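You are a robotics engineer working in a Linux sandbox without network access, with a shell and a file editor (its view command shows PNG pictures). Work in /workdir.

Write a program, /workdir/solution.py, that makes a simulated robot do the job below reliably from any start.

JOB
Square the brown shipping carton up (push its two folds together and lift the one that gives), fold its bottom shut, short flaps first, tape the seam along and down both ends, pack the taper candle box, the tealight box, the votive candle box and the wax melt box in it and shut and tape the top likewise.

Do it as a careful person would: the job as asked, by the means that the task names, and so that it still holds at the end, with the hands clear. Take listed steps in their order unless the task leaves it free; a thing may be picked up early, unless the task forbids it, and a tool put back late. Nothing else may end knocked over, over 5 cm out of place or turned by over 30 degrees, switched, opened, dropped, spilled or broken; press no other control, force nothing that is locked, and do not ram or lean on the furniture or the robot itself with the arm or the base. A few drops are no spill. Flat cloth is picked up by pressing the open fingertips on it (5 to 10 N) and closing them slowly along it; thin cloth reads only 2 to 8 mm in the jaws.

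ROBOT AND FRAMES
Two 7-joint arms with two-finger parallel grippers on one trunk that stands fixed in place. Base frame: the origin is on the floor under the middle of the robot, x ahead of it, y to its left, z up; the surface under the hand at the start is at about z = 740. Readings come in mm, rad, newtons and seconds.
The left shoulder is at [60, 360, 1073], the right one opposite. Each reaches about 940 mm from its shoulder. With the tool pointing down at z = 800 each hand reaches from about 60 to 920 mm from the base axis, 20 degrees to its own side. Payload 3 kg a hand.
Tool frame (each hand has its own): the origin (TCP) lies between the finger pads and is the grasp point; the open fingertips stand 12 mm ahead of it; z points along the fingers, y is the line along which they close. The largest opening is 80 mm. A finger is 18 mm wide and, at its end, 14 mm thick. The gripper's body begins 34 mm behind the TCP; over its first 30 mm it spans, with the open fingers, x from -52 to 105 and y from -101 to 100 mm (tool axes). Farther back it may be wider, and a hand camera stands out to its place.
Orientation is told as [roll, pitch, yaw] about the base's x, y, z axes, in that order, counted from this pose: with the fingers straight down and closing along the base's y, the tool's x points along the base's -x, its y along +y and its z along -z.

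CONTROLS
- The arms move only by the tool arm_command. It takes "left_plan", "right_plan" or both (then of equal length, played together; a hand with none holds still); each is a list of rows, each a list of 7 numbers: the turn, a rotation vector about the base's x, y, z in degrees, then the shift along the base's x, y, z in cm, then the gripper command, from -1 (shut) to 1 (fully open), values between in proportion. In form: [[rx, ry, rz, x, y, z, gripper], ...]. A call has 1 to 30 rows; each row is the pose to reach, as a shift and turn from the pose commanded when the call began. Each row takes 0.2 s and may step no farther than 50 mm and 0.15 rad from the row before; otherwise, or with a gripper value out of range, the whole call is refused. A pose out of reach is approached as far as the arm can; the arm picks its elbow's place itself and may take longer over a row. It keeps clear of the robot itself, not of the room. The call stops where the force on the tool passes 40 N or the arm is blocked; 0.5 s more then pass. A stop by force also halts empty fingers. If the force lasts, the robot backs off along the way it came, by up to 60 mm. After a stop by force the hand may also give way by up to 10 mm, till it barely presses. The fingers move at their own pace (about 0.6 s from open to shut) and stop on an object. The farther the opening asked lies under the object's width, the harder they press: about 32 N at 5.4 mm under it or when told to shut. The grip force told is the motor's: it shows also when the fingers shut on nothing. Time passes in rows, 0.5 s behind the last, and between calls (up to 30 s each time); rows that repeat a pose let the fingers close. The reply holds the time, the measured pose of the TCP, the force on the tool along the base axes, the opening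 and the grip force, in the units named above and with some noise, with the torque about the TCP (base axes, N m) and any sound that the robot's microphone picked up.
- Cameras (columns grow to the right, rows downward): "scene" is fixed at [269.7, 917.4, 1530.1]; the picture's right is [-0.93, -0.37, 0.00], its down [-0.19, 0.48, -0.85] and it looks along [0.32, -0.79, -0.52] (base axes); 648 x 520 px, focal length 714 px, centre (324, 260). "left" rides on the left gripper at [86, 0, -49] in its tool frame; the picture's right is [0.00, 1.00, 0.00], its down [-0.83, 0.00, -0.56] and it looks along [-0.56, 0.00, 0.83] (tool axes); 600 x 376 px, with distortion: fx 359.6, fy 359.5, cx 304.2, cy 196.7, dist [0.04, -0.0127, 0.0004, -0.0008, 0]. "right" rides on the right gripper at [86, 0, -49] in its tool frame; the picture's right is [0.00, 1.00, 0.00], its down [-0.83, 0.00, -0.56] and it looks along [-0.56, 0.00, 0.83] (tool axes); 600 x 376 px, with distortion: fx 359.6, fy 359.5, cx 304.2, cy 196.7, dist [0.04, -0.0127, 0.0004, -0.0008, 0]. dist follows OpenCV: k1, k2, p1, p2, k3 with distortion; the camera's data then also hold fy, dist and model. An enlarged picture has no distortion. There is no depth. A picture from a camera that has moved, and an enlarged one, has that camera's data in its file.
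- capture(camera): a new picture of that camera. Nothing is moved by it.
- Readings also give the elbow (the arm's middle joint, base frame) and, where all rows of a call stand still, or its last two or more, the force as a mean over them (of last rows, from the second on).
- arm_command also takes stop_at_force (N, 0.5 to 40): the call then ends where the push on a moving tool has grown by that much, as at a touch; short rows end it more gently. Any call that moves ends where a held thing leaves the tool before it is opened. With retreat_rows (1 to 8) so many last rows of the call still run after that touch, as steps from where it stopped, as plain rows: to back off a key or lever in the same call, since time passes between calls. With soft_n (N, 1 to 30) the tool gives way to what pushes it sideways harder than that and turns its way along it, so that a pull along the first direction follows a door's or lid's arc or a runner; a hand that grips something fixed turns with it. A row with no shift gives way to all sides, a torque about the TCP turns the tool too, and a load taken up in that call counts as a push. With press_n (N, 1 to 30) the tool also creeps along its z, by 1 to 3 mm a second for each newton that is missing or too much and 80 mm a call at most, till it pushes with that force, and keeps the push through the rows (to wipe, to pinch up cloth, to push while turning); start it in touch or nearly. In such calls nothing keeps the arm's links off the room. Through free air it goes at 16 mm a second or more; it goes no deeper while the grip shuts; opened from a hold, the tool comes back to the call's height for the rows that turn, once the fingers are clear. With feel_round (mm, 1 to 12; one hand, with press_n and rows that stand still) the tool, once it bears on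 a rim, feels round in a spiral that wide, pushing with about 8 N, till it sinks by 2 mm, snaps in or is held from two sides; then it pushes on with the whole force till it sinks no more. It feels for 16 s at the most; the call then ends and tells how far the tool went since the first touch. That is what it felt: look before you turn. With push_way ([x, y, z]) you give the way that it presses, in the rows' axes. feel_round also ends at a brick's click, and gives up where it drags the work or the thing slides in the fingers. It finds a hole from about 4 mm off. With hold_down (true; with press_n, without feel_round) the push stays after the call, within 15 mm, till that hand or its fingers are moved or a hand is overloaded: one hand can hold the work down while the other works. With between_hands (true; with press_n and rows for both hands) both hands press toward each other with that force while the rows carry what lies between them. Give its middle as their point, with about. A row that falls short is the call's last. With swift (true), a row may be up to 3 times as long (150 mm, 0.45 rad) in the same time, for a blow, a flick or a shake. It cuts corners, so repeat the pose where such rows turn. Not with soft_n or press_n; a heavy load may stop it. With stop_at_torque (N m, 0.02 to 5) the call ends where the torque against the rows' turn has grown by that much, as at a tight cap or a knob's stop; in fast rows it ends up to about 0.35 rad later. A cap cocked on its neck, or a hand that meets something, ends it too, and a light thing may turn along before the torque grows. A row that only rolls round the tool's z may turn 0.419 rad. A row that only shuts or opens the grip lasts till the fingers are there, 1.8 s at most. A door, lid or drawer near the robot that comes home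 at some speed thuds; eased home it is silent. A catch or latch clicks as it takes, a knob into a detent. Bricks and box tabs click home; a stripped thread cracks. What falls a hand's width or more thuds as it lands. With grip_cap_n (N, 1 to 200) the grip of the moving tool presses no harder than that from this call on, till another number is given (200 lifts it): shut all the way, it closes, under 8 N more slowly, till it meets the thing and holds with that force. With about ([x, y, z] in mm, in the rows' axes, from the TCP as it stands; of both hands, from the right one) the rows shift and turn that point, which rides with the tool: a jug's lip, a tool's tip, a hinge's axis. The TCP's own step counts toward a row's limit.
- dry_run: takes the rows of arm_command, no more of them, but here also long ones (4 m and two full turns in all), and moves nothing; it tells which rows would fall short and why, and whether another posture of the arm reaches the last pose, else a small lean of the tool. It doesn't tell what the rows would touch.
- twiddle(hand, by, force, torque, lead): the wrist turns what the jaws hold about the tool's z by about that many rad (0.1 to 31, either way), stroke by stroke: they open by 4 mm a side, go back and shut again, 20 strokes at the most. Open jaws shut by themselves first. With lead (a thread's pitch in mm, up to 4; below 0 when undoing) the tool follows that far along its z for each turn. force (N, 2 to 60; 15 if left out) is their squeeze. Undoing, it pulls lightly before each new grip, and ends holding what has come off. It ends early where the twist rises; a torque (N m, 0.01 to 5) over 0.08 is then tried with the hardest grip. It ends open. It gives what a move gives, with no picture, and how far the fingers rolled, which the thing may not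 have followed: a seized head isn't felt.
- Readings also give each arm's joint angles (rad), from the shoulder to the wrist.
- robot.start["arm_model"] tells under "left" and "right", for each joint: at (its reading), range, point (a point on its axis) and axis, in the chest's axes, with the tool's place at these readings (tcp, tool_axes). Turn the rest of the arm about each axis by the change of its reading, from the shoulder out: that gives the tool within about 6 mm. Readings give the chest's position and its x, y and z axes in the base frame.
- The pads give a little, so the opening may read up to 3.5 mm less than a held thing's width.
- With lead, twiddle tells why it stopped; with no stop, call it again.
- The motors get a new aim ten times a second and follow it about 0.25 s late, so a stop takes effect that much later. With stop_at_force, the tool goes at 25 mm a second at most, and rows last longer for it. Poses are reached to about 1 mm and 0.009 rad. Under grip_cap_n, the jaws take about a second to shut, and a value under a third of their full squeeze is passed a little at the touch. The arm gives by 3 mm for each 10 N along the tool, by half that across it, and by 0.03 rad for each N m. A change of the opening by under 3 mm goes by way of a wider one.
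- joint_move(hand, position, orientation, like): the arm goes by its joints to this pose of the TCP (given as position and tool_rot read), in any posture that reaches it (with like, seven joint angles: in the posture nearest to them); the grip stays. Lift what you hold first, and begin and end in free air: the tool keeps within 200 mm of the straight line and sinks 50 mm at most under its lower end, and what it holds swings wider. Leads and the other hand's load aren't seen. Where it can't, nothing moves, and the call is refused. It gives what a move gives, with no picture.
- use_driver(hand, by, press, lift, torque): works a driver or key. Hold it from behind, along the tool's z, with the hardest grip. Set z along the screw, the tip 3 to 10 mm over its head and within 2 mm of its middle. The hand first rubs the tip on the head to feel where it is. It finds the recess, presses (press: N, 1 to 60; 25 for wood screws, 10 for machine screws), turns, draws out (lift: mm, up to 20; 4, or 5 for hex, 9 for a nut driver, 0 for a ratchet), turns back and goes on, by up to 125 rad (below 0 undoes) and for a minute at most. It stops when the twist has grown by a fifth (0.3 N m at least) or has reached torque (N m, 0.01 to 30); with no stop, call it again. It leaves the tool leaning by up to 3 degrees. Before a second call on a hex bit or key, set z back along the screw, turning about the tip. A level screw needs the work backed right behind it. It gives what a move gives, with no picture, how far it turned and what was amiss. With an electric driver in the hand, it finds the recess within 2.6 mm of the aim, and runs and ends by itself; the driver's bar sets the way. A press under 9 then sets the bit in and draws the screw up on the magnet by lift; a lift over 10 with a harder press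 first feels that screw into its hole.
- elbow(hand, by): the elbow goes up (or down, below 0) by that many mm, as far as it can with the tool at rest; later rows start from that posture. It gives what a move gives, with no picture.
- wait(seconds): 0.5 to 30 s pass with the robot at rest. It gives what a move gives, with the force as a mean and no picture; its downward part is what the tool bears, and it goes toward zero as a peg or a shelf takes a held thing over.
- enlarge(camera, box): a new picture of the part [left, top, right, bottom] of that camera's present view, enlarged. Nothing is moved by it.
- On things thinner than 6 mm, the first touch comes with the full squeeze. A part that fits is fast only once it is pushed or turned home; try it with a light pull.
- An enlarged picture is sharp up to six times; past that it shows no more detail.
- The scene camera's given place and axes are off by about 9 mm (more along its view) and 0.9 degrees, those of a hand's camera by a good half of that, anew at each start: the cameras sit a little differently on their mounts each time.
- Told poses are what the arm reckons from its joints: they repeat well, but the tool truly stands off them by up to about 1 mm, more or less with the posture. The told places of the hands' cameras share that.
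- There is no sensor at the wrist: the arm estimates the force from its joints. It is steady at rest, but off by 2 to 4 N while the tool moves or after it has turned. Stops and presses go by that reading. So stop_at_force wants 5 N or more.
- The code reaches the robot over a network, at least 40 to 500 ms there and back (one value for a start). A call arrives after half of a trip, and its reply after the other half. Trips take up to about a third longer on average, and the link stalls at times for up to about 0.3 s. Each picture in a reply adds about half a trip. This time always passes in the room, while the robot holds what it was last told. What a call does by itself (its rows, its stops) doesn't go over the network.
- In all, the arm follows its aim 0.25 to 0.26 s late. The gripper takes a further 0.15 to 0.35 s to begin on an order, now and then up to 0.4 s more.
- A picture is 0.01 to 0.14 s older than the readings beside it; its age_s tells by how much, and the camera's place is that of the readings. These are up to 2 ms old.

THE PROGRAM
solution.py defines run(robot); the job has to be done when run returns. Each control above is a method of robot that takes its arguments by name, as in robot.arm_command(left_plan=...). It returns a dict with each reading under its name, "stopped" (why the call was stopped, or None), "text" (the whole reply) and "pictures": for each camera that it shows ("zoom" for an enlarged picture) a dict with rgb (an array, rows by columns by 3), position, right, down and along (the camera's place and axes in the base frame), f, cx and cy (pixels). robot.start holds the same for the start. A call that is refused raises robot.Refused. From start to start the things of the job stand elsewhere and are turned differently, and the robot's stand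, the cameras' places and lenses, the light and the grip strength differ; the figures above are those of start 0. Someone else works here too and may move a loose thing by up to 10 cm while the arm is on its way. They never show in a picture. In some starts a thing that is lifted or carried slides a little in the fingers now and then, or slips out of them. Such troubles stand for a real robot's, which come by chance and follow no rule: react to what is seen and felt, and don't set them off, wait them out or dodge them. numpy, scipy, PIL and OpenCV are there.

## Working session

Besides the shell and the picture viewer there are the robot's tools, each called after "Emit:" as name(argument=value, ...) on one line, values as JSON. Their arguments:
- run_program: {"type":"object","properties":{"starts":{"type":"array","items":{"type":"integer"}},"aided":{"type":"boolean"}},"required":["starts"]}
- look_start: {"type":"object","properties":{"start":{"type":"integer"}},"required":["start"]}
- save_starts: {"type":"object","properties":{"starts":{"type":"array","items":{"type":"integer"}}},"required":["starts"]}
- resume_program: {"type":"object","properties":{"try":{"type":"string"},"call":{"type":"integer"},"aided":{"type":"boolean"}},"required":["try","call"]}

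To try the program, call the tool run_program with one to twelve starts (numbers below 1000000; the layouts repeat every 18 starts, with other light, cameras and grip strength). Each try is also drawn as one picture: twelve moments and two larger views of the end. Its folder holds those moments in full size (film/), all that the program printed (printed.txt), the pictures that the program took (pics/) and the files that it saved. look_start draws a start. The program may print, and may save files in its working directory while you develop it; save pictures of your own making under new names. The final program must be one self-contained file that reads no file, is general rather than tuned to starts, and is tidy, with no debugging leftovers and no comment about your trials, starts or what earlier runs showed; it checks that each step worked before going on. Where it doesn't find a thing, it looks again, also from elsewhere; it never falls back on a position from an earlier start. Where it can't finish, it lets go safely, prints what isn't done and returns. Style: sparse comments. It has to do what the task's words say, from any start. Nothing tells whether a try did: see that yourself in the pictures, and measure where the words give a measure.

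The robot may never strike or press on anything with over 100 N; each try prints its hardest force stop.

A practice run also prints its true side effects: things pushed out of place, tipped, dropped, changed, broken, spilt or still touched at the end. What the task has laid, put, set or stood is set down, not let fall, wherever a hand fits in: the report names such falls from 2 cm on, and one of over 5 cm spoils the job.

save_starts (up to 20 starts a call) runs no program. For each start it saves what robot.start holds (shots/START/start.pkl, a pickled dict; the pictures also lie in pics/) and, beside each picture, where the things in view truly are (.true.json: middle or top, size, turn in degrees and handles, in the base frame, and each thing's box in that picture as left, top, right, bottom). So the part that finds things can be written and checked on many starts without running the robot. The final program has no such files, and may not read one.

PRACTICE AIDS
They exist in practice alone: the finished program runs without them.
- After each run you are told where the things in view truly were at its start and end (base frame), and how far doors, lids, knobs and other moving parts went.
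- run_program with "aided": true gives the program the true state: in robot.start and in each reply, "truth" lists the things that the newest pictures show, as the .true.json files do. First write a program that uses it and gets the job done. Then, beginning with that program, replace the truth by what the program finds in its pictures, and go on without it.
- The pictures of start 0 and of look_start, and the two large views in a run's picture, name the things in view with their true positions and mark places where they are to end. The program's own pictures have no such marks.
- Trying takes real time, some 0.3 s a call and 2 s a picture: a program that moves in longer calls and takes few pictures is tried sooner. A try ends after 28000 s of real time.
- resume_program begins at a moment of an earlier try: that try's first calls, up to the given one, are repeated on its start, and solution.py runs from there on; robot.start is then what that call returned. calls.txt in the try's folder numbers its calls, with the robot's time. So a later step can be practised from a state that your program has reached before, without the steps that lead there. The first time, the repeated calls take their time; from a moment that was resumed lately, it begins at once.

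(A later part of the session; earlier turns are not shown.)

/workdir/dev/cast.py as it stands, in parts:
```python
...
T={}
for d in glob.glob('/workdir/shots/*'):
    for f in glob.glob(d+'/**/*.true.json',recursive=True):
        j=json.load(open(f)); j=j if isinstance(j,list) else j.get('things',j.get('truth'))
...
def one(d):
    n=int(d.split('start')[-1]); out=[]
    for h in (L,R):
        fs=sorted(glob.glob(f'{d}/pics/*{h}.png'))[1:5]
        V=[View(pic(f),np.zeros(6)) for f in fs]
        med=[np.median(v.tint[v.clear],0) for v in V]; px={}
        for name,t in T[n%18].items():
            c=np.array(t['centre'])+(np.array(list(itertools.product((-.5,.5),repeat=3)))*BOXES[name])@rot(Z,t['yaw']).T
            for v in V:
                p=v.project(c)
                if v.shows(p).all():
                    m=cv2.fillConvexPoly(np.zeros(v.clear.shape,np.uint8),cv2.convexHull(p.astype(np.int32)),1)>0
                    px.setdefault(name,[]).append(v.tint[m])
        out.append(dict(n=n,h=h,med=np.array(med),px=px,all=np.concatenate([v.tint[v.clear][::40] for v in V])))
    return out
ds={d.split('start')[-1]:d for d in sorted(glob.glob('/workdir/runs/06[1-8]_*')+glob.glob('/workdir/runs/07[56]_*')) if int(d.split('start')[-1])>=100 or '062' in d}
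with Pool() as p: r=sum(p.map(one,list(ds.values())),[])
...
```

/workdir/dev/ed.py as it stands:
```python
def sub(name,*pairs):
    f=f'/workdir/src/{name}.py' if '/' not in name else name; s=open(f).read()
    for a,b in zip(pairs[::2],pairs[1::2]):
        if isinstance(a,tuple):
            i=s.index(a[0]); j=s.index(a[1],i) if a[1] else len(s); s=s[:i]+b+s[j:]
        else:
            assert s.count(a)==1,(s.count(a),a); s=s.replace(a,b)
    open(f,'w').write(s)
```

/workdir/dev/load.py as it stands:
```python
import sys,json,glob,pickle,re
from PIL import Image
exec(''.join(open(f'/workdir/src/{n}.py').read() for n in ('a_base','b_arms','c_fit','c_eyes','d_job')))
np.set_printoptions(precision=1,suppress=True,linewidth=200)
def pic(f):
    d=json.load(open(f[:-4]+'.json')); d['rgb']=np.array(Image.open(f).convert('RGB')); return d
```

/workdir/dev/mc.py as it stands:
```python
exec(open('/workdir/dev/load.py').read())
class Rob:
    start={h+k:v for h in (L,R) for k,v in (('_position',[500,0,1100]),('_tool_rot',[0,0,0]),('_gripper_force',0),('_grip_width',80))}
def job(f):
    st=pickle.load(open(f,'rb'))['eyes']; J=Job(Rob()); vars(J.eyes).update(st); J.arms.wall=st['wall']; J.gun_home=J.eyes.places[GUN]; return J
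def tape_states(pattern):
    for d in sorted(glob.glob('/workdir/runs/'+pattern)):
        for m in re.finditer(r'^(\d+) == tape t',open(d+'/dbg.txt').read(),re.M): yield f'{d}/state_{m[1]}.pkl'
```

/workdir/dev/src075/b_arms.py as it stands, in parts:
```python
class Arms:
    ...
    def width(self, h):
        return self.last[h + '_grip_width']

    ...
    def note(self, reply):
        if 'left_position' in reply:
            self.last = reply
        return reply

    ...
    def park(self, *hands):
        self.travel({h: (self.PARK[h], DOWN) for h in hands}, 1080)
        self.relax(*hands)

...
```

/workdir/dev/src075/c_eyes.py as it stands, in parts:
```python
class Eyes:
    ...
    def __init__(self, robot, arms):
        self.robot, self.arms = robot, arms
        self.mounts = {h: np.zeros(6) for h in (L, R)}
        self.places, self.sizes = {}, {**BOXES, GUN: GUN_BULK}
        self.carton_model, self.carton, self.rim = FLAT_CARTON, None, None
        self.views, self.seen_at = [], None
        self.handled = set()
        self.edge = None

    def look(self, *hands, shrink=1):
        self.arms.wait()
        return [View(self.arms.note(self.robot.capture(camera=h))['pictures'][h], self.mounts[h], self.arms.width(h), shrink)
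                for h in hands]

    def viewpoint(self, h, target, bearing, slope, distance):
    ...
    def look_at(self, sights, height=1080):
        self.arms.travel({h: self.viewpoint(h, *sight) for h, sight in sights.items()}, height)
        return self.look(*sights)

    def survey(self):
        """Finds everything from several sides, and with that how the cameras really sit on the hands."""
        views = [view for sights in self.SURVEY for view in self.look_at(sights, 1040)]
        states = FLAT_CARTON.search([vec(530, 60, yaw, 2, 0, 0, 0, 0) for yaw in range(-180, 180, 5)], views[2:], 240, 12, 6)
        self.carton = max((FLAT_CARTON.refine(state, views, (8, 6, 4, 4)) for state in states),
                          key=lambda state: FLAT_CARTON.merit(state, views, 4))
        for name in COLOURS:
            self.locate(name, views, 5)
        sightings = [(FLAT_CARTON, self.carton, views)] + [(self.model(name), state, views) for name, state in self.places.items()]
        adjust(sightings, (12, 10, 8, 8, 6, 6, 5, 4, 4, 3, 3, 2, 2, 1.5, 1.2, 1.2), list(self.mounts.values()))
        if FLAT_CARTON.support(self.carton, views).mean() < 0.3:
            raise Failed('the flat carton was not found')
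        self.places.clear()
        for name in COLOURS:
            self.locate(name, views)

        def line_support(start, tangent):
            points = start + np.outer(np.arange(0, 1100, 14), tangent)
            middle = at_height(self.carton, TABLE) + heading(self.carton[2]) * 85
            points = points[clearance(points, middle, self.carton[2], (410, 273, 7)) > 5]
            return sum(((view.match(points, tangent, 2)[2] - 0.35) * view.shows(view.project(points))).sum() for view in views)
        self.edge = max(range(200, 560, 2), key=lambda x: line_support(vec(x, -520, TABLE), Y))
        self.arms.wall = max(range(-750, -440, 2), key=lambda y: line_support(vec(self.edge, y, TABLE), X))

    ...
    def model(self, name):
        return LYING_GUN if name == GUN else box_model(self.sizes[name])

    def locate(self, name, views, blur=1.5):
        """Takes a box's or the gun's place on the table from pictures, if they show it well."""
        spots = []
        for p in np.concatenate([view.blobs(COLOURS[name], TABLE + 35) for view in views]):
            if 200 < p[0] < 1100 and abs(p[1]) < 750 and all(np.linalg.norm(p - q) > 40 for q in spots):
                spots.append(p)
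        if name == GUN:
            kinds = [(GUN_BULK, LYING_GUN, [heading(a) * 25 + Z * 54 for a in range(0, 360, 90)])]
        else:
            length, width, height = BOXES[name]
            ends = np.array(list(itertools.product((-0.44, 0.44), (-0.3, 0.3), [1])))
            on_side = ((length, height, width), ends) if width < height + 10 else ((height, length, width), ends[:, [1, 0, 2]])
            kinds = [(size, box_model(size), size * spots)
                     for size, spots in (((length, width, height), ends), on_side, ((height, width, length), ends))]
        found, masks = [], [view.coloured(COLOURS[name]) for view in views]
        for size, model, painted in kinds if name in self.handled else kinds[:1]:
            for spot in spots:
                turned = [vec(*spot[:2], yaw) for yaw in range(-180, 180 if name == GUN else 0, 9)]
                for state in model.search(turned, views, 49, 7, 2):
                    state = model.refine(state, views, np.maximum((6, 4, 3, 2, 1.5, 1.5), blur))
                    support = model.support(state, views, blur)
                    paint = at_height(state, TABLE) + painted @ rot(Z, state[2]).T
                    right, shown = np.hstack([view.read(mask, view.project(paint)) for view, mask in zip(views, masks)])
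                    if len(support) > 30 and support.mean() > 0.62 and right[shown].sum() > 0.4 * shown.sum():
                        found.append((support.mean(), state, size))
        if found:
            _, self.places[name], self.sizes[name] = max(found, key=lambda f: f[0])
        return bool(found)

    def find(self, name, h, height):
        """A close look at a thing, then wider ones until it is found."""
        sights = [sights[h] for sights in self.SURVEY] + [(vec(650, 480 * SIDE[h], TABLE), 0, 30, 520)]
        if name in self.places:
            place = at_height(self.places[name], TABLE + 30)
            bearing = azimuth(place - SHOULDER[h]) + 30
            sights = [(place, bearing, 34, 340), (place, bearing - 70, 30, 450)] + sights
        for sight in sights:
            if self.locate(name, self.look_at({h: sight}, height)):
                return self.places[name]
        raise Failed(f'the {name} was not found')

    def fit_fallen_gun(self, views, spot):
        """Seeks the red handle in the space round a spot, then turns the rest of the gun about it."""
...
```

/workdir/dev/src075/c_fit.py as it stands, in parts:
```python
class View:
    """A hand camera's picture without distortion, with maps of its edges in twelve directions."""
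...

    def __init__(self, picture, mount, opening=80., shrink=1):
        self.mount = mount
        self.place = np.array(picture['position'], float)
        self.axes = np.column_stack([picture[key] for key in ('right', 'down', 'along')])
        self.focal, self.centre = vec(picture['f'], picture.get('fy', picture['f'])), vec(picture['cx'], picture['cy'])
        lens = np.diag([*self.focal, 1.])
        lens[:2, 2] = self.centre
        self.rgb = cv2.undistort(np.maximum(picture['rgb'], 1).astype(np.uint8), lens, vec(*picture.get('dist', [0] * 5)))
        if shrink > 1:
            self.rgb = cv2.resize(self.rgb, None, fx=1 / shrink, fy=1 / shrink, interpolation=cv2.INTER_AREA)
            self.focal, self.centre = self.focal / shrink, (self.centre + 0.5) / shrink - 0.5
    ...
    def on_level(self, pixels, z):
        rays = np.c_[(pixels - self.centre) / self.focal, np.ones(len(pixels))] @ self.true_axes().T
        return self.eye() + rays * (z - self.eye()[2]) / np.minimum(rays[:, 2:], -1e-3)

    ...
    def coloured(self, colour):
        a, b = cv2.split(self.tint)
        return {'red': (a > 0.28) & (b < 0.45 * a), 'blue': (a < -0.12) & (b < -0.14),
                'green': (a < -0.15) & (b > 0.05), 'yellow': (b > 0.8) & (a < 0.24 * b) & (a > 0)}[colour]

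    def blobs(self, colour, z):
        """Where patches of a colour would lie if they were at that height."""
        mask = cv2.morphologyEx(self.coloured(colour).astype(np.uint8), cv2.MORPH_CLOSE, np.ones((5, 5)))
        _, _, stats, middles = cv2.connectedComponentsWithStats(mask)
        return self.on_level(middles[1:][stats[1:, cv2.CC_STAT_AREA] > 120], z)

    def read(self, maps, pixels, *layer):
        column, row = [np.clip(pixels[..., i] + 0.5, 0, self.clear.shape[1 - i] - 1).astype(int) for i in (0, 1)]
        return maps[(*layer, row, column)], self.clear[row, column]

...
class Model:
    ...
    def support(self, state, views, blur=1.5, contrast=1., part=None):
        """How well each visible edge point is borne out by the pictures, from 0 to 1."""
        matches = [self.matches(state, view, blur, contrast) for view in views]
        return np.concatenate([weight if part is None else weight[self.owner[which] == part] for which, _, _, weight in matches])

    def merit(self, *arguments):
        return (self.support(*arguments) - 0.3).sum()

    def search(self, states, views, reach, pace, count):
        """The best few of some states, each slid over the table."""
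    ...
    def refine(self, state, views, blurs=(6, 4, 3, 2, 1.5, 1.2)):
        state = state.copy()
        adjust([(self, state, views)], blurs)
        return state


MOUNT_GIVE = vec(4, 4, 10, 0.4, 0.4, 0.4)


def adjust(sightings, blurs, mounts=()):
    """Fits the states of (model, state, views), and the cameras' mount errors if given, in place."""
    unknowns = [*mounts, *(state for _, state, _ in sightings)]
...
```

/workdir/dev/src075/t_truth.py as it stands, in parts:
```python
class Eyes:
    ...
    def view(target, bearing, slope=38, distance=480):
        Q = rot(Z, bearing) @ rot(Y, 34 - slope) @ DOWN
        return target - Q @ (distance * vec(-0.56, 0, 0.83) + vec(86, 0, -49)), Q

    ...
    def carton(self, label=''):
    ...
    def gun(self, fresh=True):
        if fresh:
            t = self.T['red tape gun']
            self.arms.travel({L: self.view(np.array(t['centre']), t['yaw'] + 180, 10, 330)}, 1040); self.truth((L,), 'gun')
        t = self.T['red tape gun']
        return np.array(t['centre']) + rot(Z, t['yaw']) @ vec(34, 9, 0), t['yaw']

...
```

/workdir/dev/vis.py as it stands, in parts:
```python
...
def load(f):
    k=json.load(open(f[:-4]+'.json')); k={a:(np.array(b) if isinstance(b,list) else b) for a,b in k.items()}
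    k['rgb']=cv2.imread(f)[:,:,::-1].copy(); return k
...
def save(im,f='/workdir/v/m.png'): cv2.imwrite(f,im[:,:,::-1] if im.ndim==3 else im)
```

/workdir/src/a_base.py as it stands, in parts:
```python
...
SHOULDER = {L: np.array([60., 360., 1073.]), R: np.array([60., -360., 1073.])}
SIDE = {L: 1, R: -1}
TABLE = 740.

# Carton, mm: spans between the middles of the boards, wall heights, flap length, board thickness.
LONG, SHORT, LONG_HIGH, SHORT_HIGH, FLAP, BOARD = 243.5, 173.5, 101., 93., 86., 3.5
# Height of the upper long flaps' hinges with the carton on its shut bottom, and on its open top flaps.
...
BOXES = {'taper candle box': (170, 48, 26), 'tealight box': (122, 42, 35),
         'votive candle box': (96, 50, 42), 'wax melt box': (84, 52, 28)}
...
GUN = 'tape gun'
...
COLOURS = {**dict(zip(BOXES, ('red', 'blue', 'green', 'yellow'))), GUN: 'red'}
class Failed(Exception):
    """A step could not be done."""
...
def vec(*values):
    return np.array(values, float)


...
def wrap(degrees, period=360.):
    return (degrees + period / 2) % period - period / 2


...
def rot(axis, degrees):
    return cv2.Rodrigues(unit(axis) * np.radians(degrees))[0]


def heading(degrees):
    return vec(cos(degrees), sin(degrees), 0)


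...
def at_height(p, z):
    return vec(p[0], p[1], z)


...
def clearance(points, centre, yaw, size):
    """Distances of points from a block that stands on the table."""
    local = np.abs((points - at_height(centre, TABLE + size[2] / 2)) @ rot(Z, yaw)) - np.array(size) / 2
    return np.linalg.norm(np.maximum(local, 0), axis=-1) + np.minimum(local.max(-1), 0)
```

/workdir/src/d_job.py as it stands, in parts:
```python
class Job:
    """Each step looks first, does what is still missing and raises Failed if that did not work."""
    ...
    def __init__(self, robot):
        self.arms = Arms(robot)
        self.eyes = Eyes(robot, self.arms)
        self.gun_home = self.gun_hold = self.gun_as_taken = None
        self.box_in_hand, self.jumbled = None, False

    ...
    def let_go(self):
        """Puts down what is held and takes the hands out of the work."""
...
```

View /workdir/v/m.png

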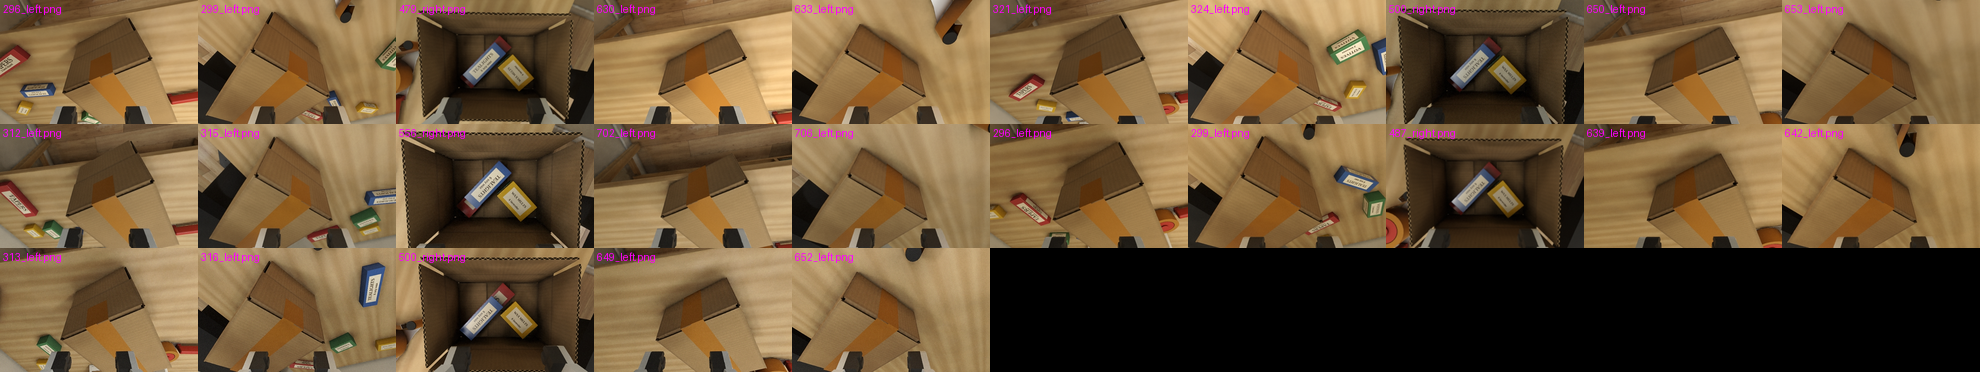

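```bash
cd /workdir && cat > /tmp/ed1.py <<'E'
exec(open('dev/ed.py').read())
sub('c_fit',
"""    def __init__(self, picture, mount, opening=80., shrink=1):
        self.mount = mount
""",
"""    def __init__(self, picture, mount, cast, opening, shrink):
        self.mount, self.cast = mount, cast
""",
"""        a, b = cv2.split(self.tint)
        return {'red': (a > 0.28) & (b < 0.45 * a), 'blue': (a < -0.12) & (b < -0.14),
                'green': (a < -0.15) & (b > 0.05), 'yellow': (b > 0.8) & (a < 0.24 * b) & (a > 0)}[colour]
""",
"""        a, b = cv2.split(self.tint - self.cast)
        return {'red': (a > 0.28) & (b < 0.45 * a), 'blue': (a < -0.05) & (b < -0.08),
                'green': (a < -0.1) & (b > 0.05), 'yellow': (b > 0.75) & (a < 0.28 * b) & (a > 0)}[colour]
""")
sub('a_base',
"""TABLE = 740.
""",
"""TABLE = 740.
# The table's wood in a camera without colour cast: log(red / green), log(green / blue).
WOOD_TINT = np.array([0.19, 0.36])
""")
sub('c_eyes',
"""        self.mounts = {h: np.zeros(6) for h in (L, R)}
""",
"""        self.mounts = {h: np.zeros(6) for h in (L, R)}
        self.casts = {h: np.zeros(2) for h in (L, R)}
""",
"""        return [View(self.arms.note(self.robot.capture(camera=h))['pictures'][h], self.mounts[h], self.arms.width(h), shrink)
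                for h in hands]
""",
"""        pictures = {h: self.arms.note(self.robot.capture(camera=h))['pictures'][h] for h in hands}
        return [View(pictures[h], self.mounts[h], self.casts[h], self.arms.width(h), shrink) for h in hands]
""",
'''        """Finds everything from several sides, and with that how the cameras really sit on the hands."""
        views = [view for sights in self.SURVEY for view in self.look_at(sights, 1040)]
''',
'''        """Finds everything from several sides, and with that the cameras' colour casts and how they really sit."""
        views = [view for sights in self.SURVEY for view in self.look_at(sights, 1040)]
        for cast in self.casts.values():
            cast[:] = np.median(np.concatenate([view.tint[view.clear] for view in views if view.cast is cast]), 0) - WOOD_TINT
''',
"""                return self.places[name]
        raise Failed(f'the {name} was not found')
""",
"""                return self.places[name]
            self.arms.park(h)
        raise Failed(f'the {name} was not found')
""")
E
python3 /tmp/ed1.py; diff -r src dev/src075 | grep -c '^[<>]'; sed -n 275,365p src/d_job.py; nproc; ls runs/066_start114 | head -80
```

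```text
22

    # Taping

    def gun_pose(self, hub, turn):
        p, Q = self.gun_hold or (GUN_GRIP, GUN_TOOL)
        return hub + turn @ p, turn @ Q

    def gun_lying(self, place, up=0.):
        return self.gun_pose(at_height(place, TABLE + GUN_MIDDLE + up), rot(Z, place[2]))

    def gun_upright(self, roller, s, lean, pry=0.):
        """The gun nose down, leaning toward s; pry turns the hand further, to press the roller on a wall."""
        k = np.cross(Z, s)
        turn = rot(k, lean) @ np.column_stack([-Z, -s, k])
        p, Q = self.gun_pose(roller - turn @ GUN_ROLLER, turn)
        return p, rot(k, pry) @ Q

    def gun_swing(self):
        """The lowest way on which the gun turns from lying over its place to upright beyond the carton."""
        eyes, blocks = self.eyes, self.blocks(GUN)
        s = heading(eyes.carton[2])
        lying = self.gun_lying(self.gun_home, 30)
        turned = lying[0], rot(Z, azimuth(s) - 120 - self.gun_home[2]) @ lying[1]
        upright = self.gun_upright(at_height(eyes.carton, TABLE + eyes.rim + 60) + s * 185, s, 30)
        balls, radii = (np.array([0 * Z, GUN_ROLLER, GUN_BUTT]) - GUN_GRIP) @ GUN_TOOL, vec(70, 55, 50)

        def raised(pose):
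            points = pose[0] + balls @ pose[1].T
            room = np.min([points[:, 2] - TABLE] + [clearance(points, *b) for b in blocks], 0)
            return pose if (room > radii).all() else raised(shifted(pose, Z * 5))

        way = [raised(self.arms.drawn_in(L, blend(a, b, t))) for a, b, count in ((lying, turned, 5), (turned, upright, 28))
               for t in np.linspace(0, 1, count)]
        heights = np.maximum.accumulate([p[2] for p, _ in way[1:] + way[-1:]])
        return [(at_height(p, z), Q) for (p, Q), z in zip(way, heights)]

    def check_gun(self):
        """Measures how far the gun has slid and swung in the fingers."""
        x, y, _, z, pitch, _ = self.eyes.held_gun() - self.gun_as_taken
        hub = rot(Y, -pitch) @ (vec(x, y, z) - GUN_GRIP)
        grip = vec(-np.sqrt(hub[0] ** 2 + hub[1] ** 2 - GUN_GRIP[1] ** 2), GUN_GRIP[1], -hub[2])
        self.gun_hold = grip, rot(Y, -pitch) @ GUN_TOOL
        return np.linalg.norm(grip - GUN_GRIP) + abs(pitch)

    def gun_in_reach(self, place):
        return self.hand_fits(L, self.gun_lying(place), 40, self.blocks(GUN), beyond=12, wrist_room=-5)

    def take_gun(self):
        arms, eyes = self.arms, self.eyes
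        before, place = eyes.places.get(GUN), eyes.find(GUN, L, 1040)
        pushed_off = before is not None and np.linalg.norm((place - before)[:2]) > 15 and not self.gun_in_reach(place)
        if self.gun_home is None:
            self.gun_home = before if pushed_off else place
        if pushed_off:
            raise OutOfReach('the tape gun was pushed out of reach')
        arms.relax(L, twist=0.1)
        arms.opening[L] = 40
        arms.travel({L: self.gun_lying(place, 70)}, 1000)
        eyes.confirm(L, name=GUN)
        arms.go({L: self.gun_lying(place)}, 10)
        arms.grip(L, 16, 28, 'the tape gun')
        self.gun_as_taken = self.eyes.held_gun()
        if np.abs(self.gun_as_taken).max() > 7:
            raise Failed('the tape gun sits badly in the hand')
        self.gun_hold = GUN_GRIP, GUN_TOOL
        arms.shift({L: Z * 30}, 6)
        self.check_gun()

    def return_gun(self):
        arms = self.arms
        if arms.width(L) > 10:
            (p, Q), way = arms.aim[L], self.gun_swing()
            way = way[np.argmin([np.linalg.norm(turn_between(Q, pose[1])) for pose in way])::-1]
            height = max(p[2], way[0][0][2] + np.linalg.norm((way[0][0] - p)[:2]) / 4)
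            arms.go({L: [(at_height(p, height), Q), *way, self.gun_lying(self.gun_home, 30)]}, 25, 6)
            try:
                self.check_gun()
                arms.go({L: self.gun_lying(self.gun_home, 1)}, 5)
                self.eyes.places[GUN], self.gun_home = self.gun_home, None
            except Failed:
                arms.move({L: self.gun_lying(self.gun_home, 1)}, 5, stop_at_force=6)
        self.gun_hold = None
        arms.jaws({L: max(40, arms.width(L) + 18)})
        arms.shift({L: Z * 40 - arms.aim[L][1][:, 2] * 33}, 12)

    def put_gun_back(self):
        if self.gun_home is not None:
            self.fetch_gun()
            self.take_gun()
            self.return_gun()

2
calls.txt
dbg.txt
film
film.png
log.txt
look_006_survey.pkl
look_010_survey.pkl
look_014_survey.pkl
look_018_survey.pkl
look_022_see_carton.pkl
look_027_confirm.pkl
look_065_see_carton.pkl
look_069_confirm.pkl
look_091_see_carton.pkl
look_100_confirm.pkl
look_118_see_carton.pkl
look_124_confirm.pkl
look_134_see_carton.pkl
look_139_confirm.pkl
look_152_see_carton.pkl
look_156_confirm.pkl
look_164_see_carton.pkl
look_173_find.pkl
look_177_confirm.pkl
look_181_held_gun.pkl
look_184_held_gun.pkl
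look_189_held_gun.pkl
look_199_confirm.pkl
look_204_held_gun.pkl
look_209_held_gun.pkl
look_218_held_gun.pkl
look_232_held_gun.pkl
look_245_see_carton.pkl
look_254_taped.pkl
look_257_taped.pkl
look_268_see_carton.pkl
look_273_confirm.pkl
look_308_see_carton.pkl
look_314_find.pkl
look_319_confirm.pkl
look_328_confirm.pkl
look_336_in_carton.pkl
look_342_see_carton.pkl
look_347_find.pkl
look_350_confirm.pkl
look_357_confirm.pkl
look_365_in_carton.pkl
look_371_see_carton.pkl
look_376_find.pkl
look_379_confirm.pkl
look_386_confirm.pkl
look_394_in_carton.pkl
look_400_see_carton.pkl
look_409_find.pkl
look_416_confirm.pkl
look_431_confirm.pkl
look_439_in_carton.pkl
look_445_see_carton.pkl
look_452_confirm.pkl
look_463_see_carton.pkl
look_468_confirm.pkl
look_481_see_carton.pkl
look_486_confirm.pkl
look_494_see_carton.pkl
look_503_find.pkl
look_507_confirm.pkl
look_511_held_gun.pkl
look_514_held_gun.pkl
look_518_held_gun.pkl
look_528_confirm.pkl
look_533_held_gun.pkl
look_538_held_gun.pkl
look_547_held_gun.pkl
look_561_held_gun.pkl
look_574_see_carton.pkl
look_583_taped.pkl
look_586_taped.pkl
pics
printed.txt
solution.py
```

```bash
cd /workdir && cat > dev/colour_test.py <<'E'
exec(open('/workdir/dev/mc.py').read())
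from multiprocessing import Pool
cv2.setNumThreads(1)
def tinted(p,g): return {**p,'rgb':np.clip(p['rgb']*g,0,255).astype(np.uint8)}
def one(a):
    d,seed=a; out=[]
    rng=np.random.default_rng(seed); G={h:np.exp(rng.choice([-.11,.11],3)*(1,0,1)) if seed else np.ones(3) for h in (L,R)}
    S=[pickle.load(open(f,'rb')) for f in sorted(glob.glob(d+'/look_*_survey.pkl'))[:4]]
    C={h:np.median(np.concatenate([(lambda v:v.tint[v.clear])(View(tinted(s['pics'][h],G[h]),np.zeros(6),0,80,3)) for s in S]),0)-WOOD_TINT for h in (L,R)}
    found={int(m[1]):(m[2],np.array(m[3].split(),float)) for m in re.finditer(r'^(\d+) found (.*?) \[(.*?)\]',open(d+'/dbg.txt').read(),re.M)}
    for f in sorted(glob.glob(d+'/look_*_find.pkl')+glob.glob(d+'/look_*_in_carton.pkl')):
        s=pickle.load(open(f,'rb')); J=job(f); E=J.eyes; (h,p),=s['pics'].items()
        v=View(tinted(p,G[h]),E.mounts[h],C[h],s['widths'][h],1)
        if 'find' in f:
            if s['count'] not in found: continue
            name,was=found[s['count']]; ok=E.locate(name,[v])
            if not ok or np.linalg.norm((E.places[name]-was)[:2])>1.5: print('FIND',f,name,ok,E.places[name]-was,C[h]*100,flush=True)
            out.append(('find',name,len(v.blobs(COLOURS[name],775))))
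        else:
            k=s['stage']-7; areas=[]
            for name in BOXES:
                mask=cv2.morphologyEx(v.coloured(COLOURS[name]).astype(np.uint8),cv2.MORPH_CLOSE,np.ones((5,5)))
                _,_,st,mid=cv2.connectedComponentsWithStats(mask)
                P=v.on_level(mid[1:],780); areas.append(int(max([0]+[a for a,q in zip(st[1:,4],P) if clearance(q,E.carton,E.carton[2],(LONG,SHORT,99))<0])))
            out.append(('in',k,areas,f))
    return out
ds=sorted(glob.glob('/workdir/runs/06[5-7]_*'))
with Pool(2) as p:
  for seeded in (0,1):
    r=sum(p.map(one,[(d,seeded*(i+1)) for i,d in enumerate(ds)]),[])
    print('synthetic cast' if seeded else 'as taken', 'finds',sum(x[0]=='find' for x in r),'max blobs',max(x[2] for x in r if x[0]=='find'))
    for k in range(4):
        rows=[x for x in r if x[0]=='in' and x[1]==k]; rows.sort(key=lambda x:x[2][k])
        print(k,[(x[2][k],x[3][19:36]) for x in rows[:6]],'false',max([0]+[a for x in rows for a in x[2][k+1:]]),flush=True)
E
time python3 dev/colour_test.py
```

```text
FIND /workdir/runs/065_start102/look_445_find.pkl taper candle box True [ 3.3  2.  -0.2] [4.  4.7]
FIND /workdir/runs/065_start110/look_308_find.pkl taper candle box True [ 0.8 -1.9 -0. ] [-1.2  2.1]
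FIND /workdir/runs/066_start114/look_409_find.pkl wax melt box True [1.6 0.2 3.2] [-14.4  -2.8]
FIND /workdir/runs/066_start120/look_046_find.pkl taper candle box True [4.9 2.6 0. ] [-0.1 -0. ]
FIND /workdir/runs/067_start133/look_339_find.pkl taper candle box False [1.8 1.6 2. ] [1.2 2.7]
FIND /workdir/runs/067_start138/look_328_find.pkl taper candle box True [ 3.2  1.6 -0.1] [ 0.7 -0.6]
as taken finds 278 max blobs 3
0 [(0, 'tart102/look_356_'), (0, 'tart102/look_359_'), (0, 'tart102/look_398_'), (0, 'tart102/look_401_'), (0, 'tart102/look_439_'), (0, 'tart102/look_442_')] false 0
1 [(0, 'tart122/look_402_'), (0, 'tart122/look_405_'), (1810, 'tart135/look_437_'), (1950, 'tart127/look_396_'), (1963, 'tart117/look_373_'), (2016, 'tart109/look_726_')] false 0
2 [(2826, 'tart122/look_455_'), (2838, 'tart118/look_402_'), (2849, 'tart117/look_415_'), (2932, 'tart135/look_476_'), (2937, 'tart108/look_377_'), (2955, 'tart121/look_506_')] false 0
3 [(0, 'tart118/look_448_'), (0, 'tart118/look_451_'), (0, 'tart118/look_487_'), (0, 'tart118/look_490_'), (2433, 'tart117/look_445_'), (2531, 'tart114/look_439_')] false 0
FIND /workdir/runs/065_start105/look_368_find.pkl votive candle box True [ 2.  -0.5  0.5] [-10.9  13.3]
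FIND /workdir/runs/065_start102/look_038_find.pkl taper candle box True [ 3.5  2.  -0.3] [-6.8 -4.7]
FIND /workdir/runs/065_start102/look_321_find.pkl taper candle box True [ 3.4  1.8 -0.1] [-6.8 -4.7]
FIND /workdir/runs/065_start102/look_404_find.pkl taper candle box True [ 3.2  1.8 -0.2] [-6.8 -4.7]
FIND /workdir/runs/065_start102/look_445_find.pkl taper candle box True [ 3.3  2.  -0.2] [-6.8 -4.7]
FIND /workdir/runs/065_start104/look_426_find.pkl wax melt box True [ 3.6 -0.1  2.9] [10.  -6.2]
FIND /workdir/runs/065_start110/look_308_find.pkl taper candle box True [ 1.  -2.2 -0.1] [-12.   -7.5]
FIND /workdir/runs/066_start120/look_046_find.pkl taper candle box True [4.9 2.6 0. ] [10.2 -9.7]
FIND /workdir/runs/067_start133/look_339_find.pkl taper candle box True [0.8 1.4 2.2] [11.4 13.3]
FIND /workdir/runs/067_start138/look_328_find.pkl taper candle box True [ 3.4  1.7 -0.1] [-10.1 -10.3]
synthetic cast finds 278 max blobs 3
0 [(0, 'tart102/look_356_'), (0, 'tart102/look_359_'), (0, 'tart102/look_398_'), (0, 'tart102/look_401_'), (0, 'tart102/look_439_'), (0, 'tart102/look_442_')] false 9
1 [(0, 'tart122/look_402_'), (0, 'tart122/look_405_'), (1883, 'tart135/look_437_'), (1992, 'tart109/look_726_'), (2010, 'tart127/look_396_'), (2012, 'tart117/look_373_')] false 14
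2 [(2908, 'tart122/look_455_'), (2912, 'tart108/look_377_'), (2919, 'tart121/look_506_'), (2920, 'tart118/look_402_'), (2930, 'tart117/look_415_'), (2941, 'tart113/look_477_')] false 0
3 [(0, 'tart118/look_448_'), (0, 'tart118/look_451_'), (0, 'tart118/look_487_'), (0, 'tart118/look_490_'), (2439, 'tart117/look_445_'), (2557, 'tart114/look_439_')] false 0
real	2m54.525s
user	5m7.740s
sys	0m3.154s
```

```bash
cd /workdir && cat > /tmp/t2.py <<'E'
exec(open('/workdir/dev/mc.py').read())
f='/workdir/runs/067_start133/look_339_find.pkl'
s=pickle.load(open(f,'rb')); name='taper candle box'
print(re.findall(r'^3[34]\d .*',open('runs/067_start133/dbg.txt').read(),re.M)[:8])
for c in (vec(0,0),vec(.012,.027)):
    J=job(f);E=J.eyes; v=View(s['pics'][R],E.mounts[R],c,s['widths'][R],1)
    print(E.places[name], E.handled, v.blobs('red',775), E.locate(name,[v]), E.places[name])
    m=E.model(name)
    for spot in v.blobs('red',775):
        for st in m.search([vec(*spot[:2],y) for y in range(-180,0,9)],[v],49,7,4):
            st2=m.refine(st,[v],(6,4,3,2,1.5,1.5)); print('  ',st,st2,m.support(st2,[v]).mean().round(2))
Image.fromarray(np.hstack([v.rgb,v.rgb*v.coloured('red')[...,None]])).save('v/a.png')
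# start 165 from its saved pictures
d='runs/076_start165/pics/'
J=Job(Rob());E=J.eyes; fs={h:iter(sorted(glob.glob(d+f'*{h}.png'))[1:]) for h in (L,R)}
E.look_at=lambda sights,height=0:[View(pic(next(fs[h])),E.mounts[h],E.casts[h],80,1) for h in sights]
E.survey(); print({h:c*100 for h,c in E.casts.items()},E.places)
for i in range(7):
    v=E.look_at({R:0}); print(i,[(n[:5],E.locate(n,v)) for n in BOXES],E.places['wax melt box'])
E
python3 /tmp/t2.py
```

```text
['333 C 187.0 [493.  36.  21.  91.  90.  96.  88.  85.] 0.62 97', '333 C 102.7 [492.  37.  21.  91.   1.   0.   2.   0.] 0.76 183', '333 == packing the taper candle box t 648', '339 found taper candle box [ 406.4 -387.3  -41.5]']
[ 408.2 -385.7  -39.5] set() [[ 433.7 -400.3  775. ]] True [ 406.4 -387.3  -41.5]
   [ 405.7 -386.3  -45. ] [ 406.4 -387.3  -41.5] 0.64
   [ 398.7 -407.3  -18. ] [ 397.6 -406.6  -17.6] 0.39
   [ 412.7 -393.3  -27. ] [ 407.6 -390.1  -32.4] 0.46
   [ 384.7 -400.3  -63. ] [ 384.8 -403.   -61.9] 0.36
[ 408.2 -385.7  -39.5] set() [[ 433.5 -400.   775. ]] False [ 408.2 -385.7  -39.5]
   [ 412.5 -393.   -36. ] [ 407.8 -389.7  -36.3] 0.57
   [ 398.5 -407.   -18. ] [ 397.6 -406.6  -17.6] 0.39
   [ 405.5 -386.   -54. ] [ 406.2 -388.1  -46.6] 0.51
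   [ 384.5 -400.   -63. ] [ 384.7 -403.   -61.8] 0.36
{'left': array([ 1.1, -3.5]), 'right': array([14.2,  9. ])} {'taper candle box': array([ 599.3, -254. , -175.4]), 'tealight box': array([704.5, -75.6, -88.8]), 'votive candle box': array([ 772.5, -277.1, -139.9]), 'wax melt box': array([ 841. ,  -56.8, -128.1]), 'tape gun': array([779.5, 257.8, -85.5])}
0 [('taper', False), ('teali', True), ('votiv', False), ('wax m', True)] [ 841.1  -56.6 -128.1]
1 [('taper', False), ('teali', True), ('votiv', True), ('wax m', True)] [ 840.8  -57.2 -128. ]
2 [('taper', True), ('teali', False), ('votiv', True), ('wax m', False)] [ 840.8  -57.2 -128. ]
3 [('taper', True), ('teali', True), ('votiv', True), ('wax m', True)] [ 840.8  -56.7 -128.1]
4 [('taper', True), ('teali', True), ('votiv', True), ('wax m', True)] [ 840.6  -57.2 -127.8]
5 [('taper', True), ('teali', True), ('votiv', False), ('wax m', False)] [ 840.6  -57.2 -127.8]
6 [('taper', True), ('teali', False), ('votiv', True), ('wax m', False)] [ 840.6  -57.2 -127.8]
```

View /workdir/v/a.png

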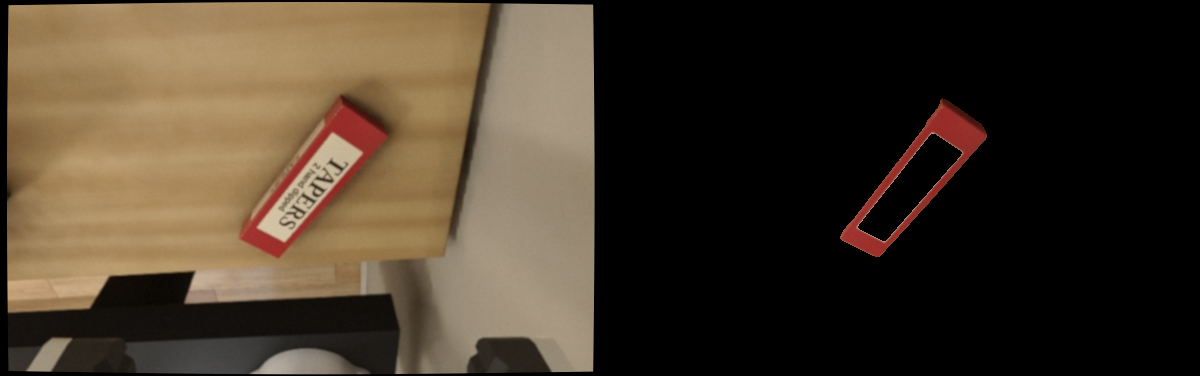

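```bash
cd /workdir && cat > /tmp/t3.py <<'E'
exec(open('/workdir/dev/mc.py').read())
from multiprocessing import Pool
import time
cv2.setNumThreads(1)
T={}
for d in glob.glob('/workdir/shots/*'):
    for f in glob.glob(d+'/**/*.true.json',recursive=True):
        j=json.load(open(f)); j=j if isinstance(j,list) else j.get('things',j.get('truth'))
        for t in j:
            if t['name'] in BOXES: T.setdefault(int(d.split('/')[-1])%18,{})[t['name']]=t
def polish(m,state,views):
    nudges=[vec(*(rot(Z,state[2])@vec(0,y,0))[:2],t) for y,t in itertools.product((-4,0,4),(-3,0,3))]
    return max([state]+[m.refine(state+n,views,(2,1.5,1.5,1.5)) for n in nudges],key=lambda s:m.merit(s,views))
def one(d):
    out=[]; n=int(d.split('start')[1])%18
    found={int(m[1]):(m[2],np.array(m[3].split(),float)) for m in re.finditer(r'^(\d+) found (.*?) \[(.*?)\]',open(d+'/dbg.txt').read(),re.M)}
    for f in sorted(glob.glob(d+'/look_*_find.pkl')):
        s=pickle.load(open(f,'rb')); J=job(f); E=J.eyes; (h,p),=s['pics'].items()
        if s['count'] not in found: continue
        name,was=found[s['count']]
        if name==GUN: continue
        t=T[n][name]; tr=vec(*t['centre'][:2],t['yaw'])
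        if np.linalg.norm((was-tr)[:2])>9 or name in E.handled: continue
        v=[View(p,E.mounts[h],0,s['widths'][h],1)]; m=E.model(name)
        t0=time.process_time(); new=polish(m,was,v); dt=time.process_time()-t0
        e=lambda s:[*np.abs((at_height(s-tr,0)@rot(Z,tr[2]))[:2]),abs(wrap(s[2]-tr[2],180)),m.support(s,v).mean()]
        out.append(e(was)+e(new)+[dt,n,list(BOXES).index(name)])
    return out
with Pool(2) as p: r=np.array(sum(p.map(one,sorted(glob.glob('/workdir/runs/06[5-7]_*'))),[]))
np.set_printoptions(precision=2)
print(len(r)); print(np.percentile(r,[0,5,50,95,100],axis=0)[:,:9]); print(r[np.abs(r[:,:3]-r[:,4:7]).max(1)>1])
E
python3 /tmp/t3.py
```

```text
146
[[0.   0.   0.   0.63 0.   0.   0.   0.79 0.02]
 [0.03 0.05 0.   0.81 0.03 0.02 0.01 0.84 0.02]
 [0.63 0.54 0.3  0.92 0.6  0.52 0.26 0.92 0.02]
 [1.96 1.89 0.7  0.97 1.95 1.76 0.61 0.97 0.03]
 [8.23 4.65 4.3  0.98 8.24 4.78 1.4  0.98 0.03]]
[[ 0.12  4.65  4.3   0.63  0.21  1.32  0.83  0.84  0.02 11.    3.  ]
 [ 2.63  2.26  0.7   0.77  0.54  2.33  0.25  0.91  0.02 15.    2.  ]
 [ 0.4   1.5   2.    0.71  0.49  0.37  0.07  0.93  0.03 16.    0.  ]
 [ 1.13  0.92  2.8   0.81  0.6   0.58  0.23  0.96  0.02 16.    3.  ]
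 [ 0.43  2.02  2.5   0.64  0.69  0.44  0.25  0.86  0.03  7.    0.  ]
 [ 0.29  0.61  0.2   0.77  0.3   4.78  0.55  0.79  0.03  9.    3.  ]
 [ 0.71  0.14  0.1   0.82  0.74  0.42  1.4   0.83  0.03 11.    3.  ]]
```

```bash
cd /workdir && cat > /tmp/ed2.py <<'E'
exec(open('dev/ed.py').read())
sub('c_fit',
"""        adjust([(self, state, views)], blurs)
        return state
""",
'''        adjust([(self, state, views)], blurs)
        return state

    def settle(self, state, views, blur):
        """A thing's state on the table, or a clearly better one beside it: a fit can catch on a label's edge."""
        nudges = [heading(state[2] + 90) * aside + Z * turn for aside in (-4, 0, 4) for turn in (-3, 0, 3)]
        rivals = [self.refine(state + nudge, views, [blur + 0.5] + [blur] * 3) for nudge in nudges]
        return max([state] + rivals, key=lambda s: self.merit(s, views, blur) * (1.1 if s is state else 1))
''')
sub('c_eyes',
"""                    state = model.refine(state, views, np.maximum((6, 4, 3, 2, 1.5, 1.5), blur))
""",
"""                    state = model.settle(model.refine(state, views, np.maximum((6, 4, 3, 2, 1.5, 1.5), blur)), views, blur)
""")
E
python3 /tmp/ed2.py
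cat > /tmp/t4.py <<'E'
exec(open('/workdir/dev/mc.py').read())
from multiprocessing import Pool
import time
cv2.setNumThreads(1)
T={}
for d in glob.glob('/workdir/shots/*'):
    for f in glob.glob(d+'/**/*.true.json',recursive=True):
        j=json.load(open(f)); j=j if isinstance(j,list) else j.get('things',j.get('truth'))
        for t in j:
            if t['name'] in BOXES or 'gun' in t['name']: T.setdefault(int(d.split('/')[-1])%18,{})[t['name'].replace('red tape','tape')]=t
def one(d):
    n=int(d.split('start')[1])
    J=Job(Rob());E=J.eyes; fs={h:iter(sorted(glob.glob(d+f'/pics/*{h}.png'))[1:]) for h in (L,R)}
    E.look_at=lambda sights,height=0:[View(pic(next(fs[h])),E.mounts[h],E.casts[h],80,1) for h in sights]
    t0=time.process_time(); E.survey(); dt=time.process_time()-t0
    err=[]
    for name in COLOURS:
        t=T[n%18][name]; p=E.places.get(name)
        err.append('MISSING' if p is None else '%.1f/%.1f'%(np.linalg.norm((p-t['centre']-rot(Z,t['yaw'])@vec(36.5,9.6,0)*(name==GUN))[:2]),abs(wrap(p[2]-t['yaw'],180))))
    print(n,round(dt),*err,E.edge,J.arms.wall,flush=True)
with Pool(2) as p: p.map(one,sorted(glob.glob('/workdir/runs/07[56]_*'))+['/workdir/runs/066_start114','/workdir/runs/065_start103'],1)
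E
time python3 /tmp/t4.py
```

```text
152 35 1.0/0.1 2.2/0.2 0.7/0.4 0.1/0.5 0.7/0.3 342 -634
153 40 1.4/0.4 1.1/0.0 1.5/0.2 1.4/0.2 1.3/1.0 292 -532
154 31 0.7/0.0 0.7/0.4 0.4/0.4 1.2/0.2 0.6/0.3 340 -632
155 32 0.6/0.0 0.5/0.5 1.0/0.0 1.1/0.7 1.0/0.3 440 -632
157 25 0.7/0.1 1.2/0.3 1.1/0.4 1.6/0.2 1.4/0.2 440 -584
156 35 0.6/0.1 0.7/0.3 0.9/0.3 1.0/0.1 0.2/0.3 342 -532
159 30 0.2/0.6 0.8/0.2 1.0/0.3 1.6/0.5 1.8/0.2 392 -534
161 28 0.6/1.0 1.0/0.4 1.2/0.6 1.3/0.4 0.9/0.3 342 -584
163 26 0.7/0.5 1.0/0.4 0.7/0.4 1.2/0.5 0.1/0.2 242 -584
166 32 0.8/0.2 0.5/0.0 0.2/0.4 0.8/0.3 0.9/0.0 342 -534
167 28 1.0/0.6 0.5/0.1 0.5/0.0 1.1/0.2 1.1/0.2 442 -534
168 35 1.2/0.2 1.1/0.4 1.9/0.3 1.5/0.3 1.2/0.4 292 -584
169 29 0.8/0.5 1.4/0.3 0.3/0.3 0.9/0.2 1.5/0.5 292 -534
114 34 1.0/0.2 1.4/0.7 0.8/0.0 1.6/0.2 0.7/0.6 292 -584
103 28 1.5/0.1 1.7/0.2 1.8/0.5 1.0/0.3 1.0/0.2 442 -582multiprocessing.pool.RemoteTraceback: 
"""
Traceback (most recent call last):
  File "/tmp/t4.py", line 18, in one
    t=T[n%18][name]; p=E.places.get(name)
      ~~~~~~~^^^^^^
KeyError: 'tape gun'
"""

The above exception was the direct cause of the following exception:

Traceback (most recent call last):
  File "/tmp/t4.py", line 21, in <module>
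    with Pool(2) as p: p.map(one,sorted(glob.glob('/workdir/runs/07[56]_*'))+['/workdir/runs/066_start114','/workdir/runs/065_start103'],1)
                       ~~~~~^^^^^^^^^^^^^^^^^^^^^^^^^^^^^^^^^^^^^^^^^^^^^^^^^^^^^^^^^^^^^^^^^^^^^^^^^^^^^^^^^^^^^^^^^^^^^^^^^^^^^^^^^^^^^^^
KeyError: 'tape gun'

real	5m14.369s
user	10m18.880s
sys	0m1.159s
```

```bash
cd /workdir && cat > dev/x_search.py <<'E'

def run(robot):
    job = Job(robot); eyes, arms = job.eyes, job.arms
    eyes.survey()
    arms.park(L)
    eyes.look = lambda *h, **k: []
    eyes.locate = lambda *a: False
    order = sorted(BOXES, key=lambda n: np.linalg.norm((eyes.places[n] - SHOULDER[R])[:2]))
    for name in (order[-1], order[0], GUN):
        try: eyes.find(name, *((L, 1040) if name == GUN else (R, TABLE + 240)))
        except (Failed, robot.Refused) as e:
            if 'not found' not in str(e): print(name, _count[0], e)
            job.let_go()
E
./mk fails=0 extra=dev/x_search.py
```

```text
(no output)
```

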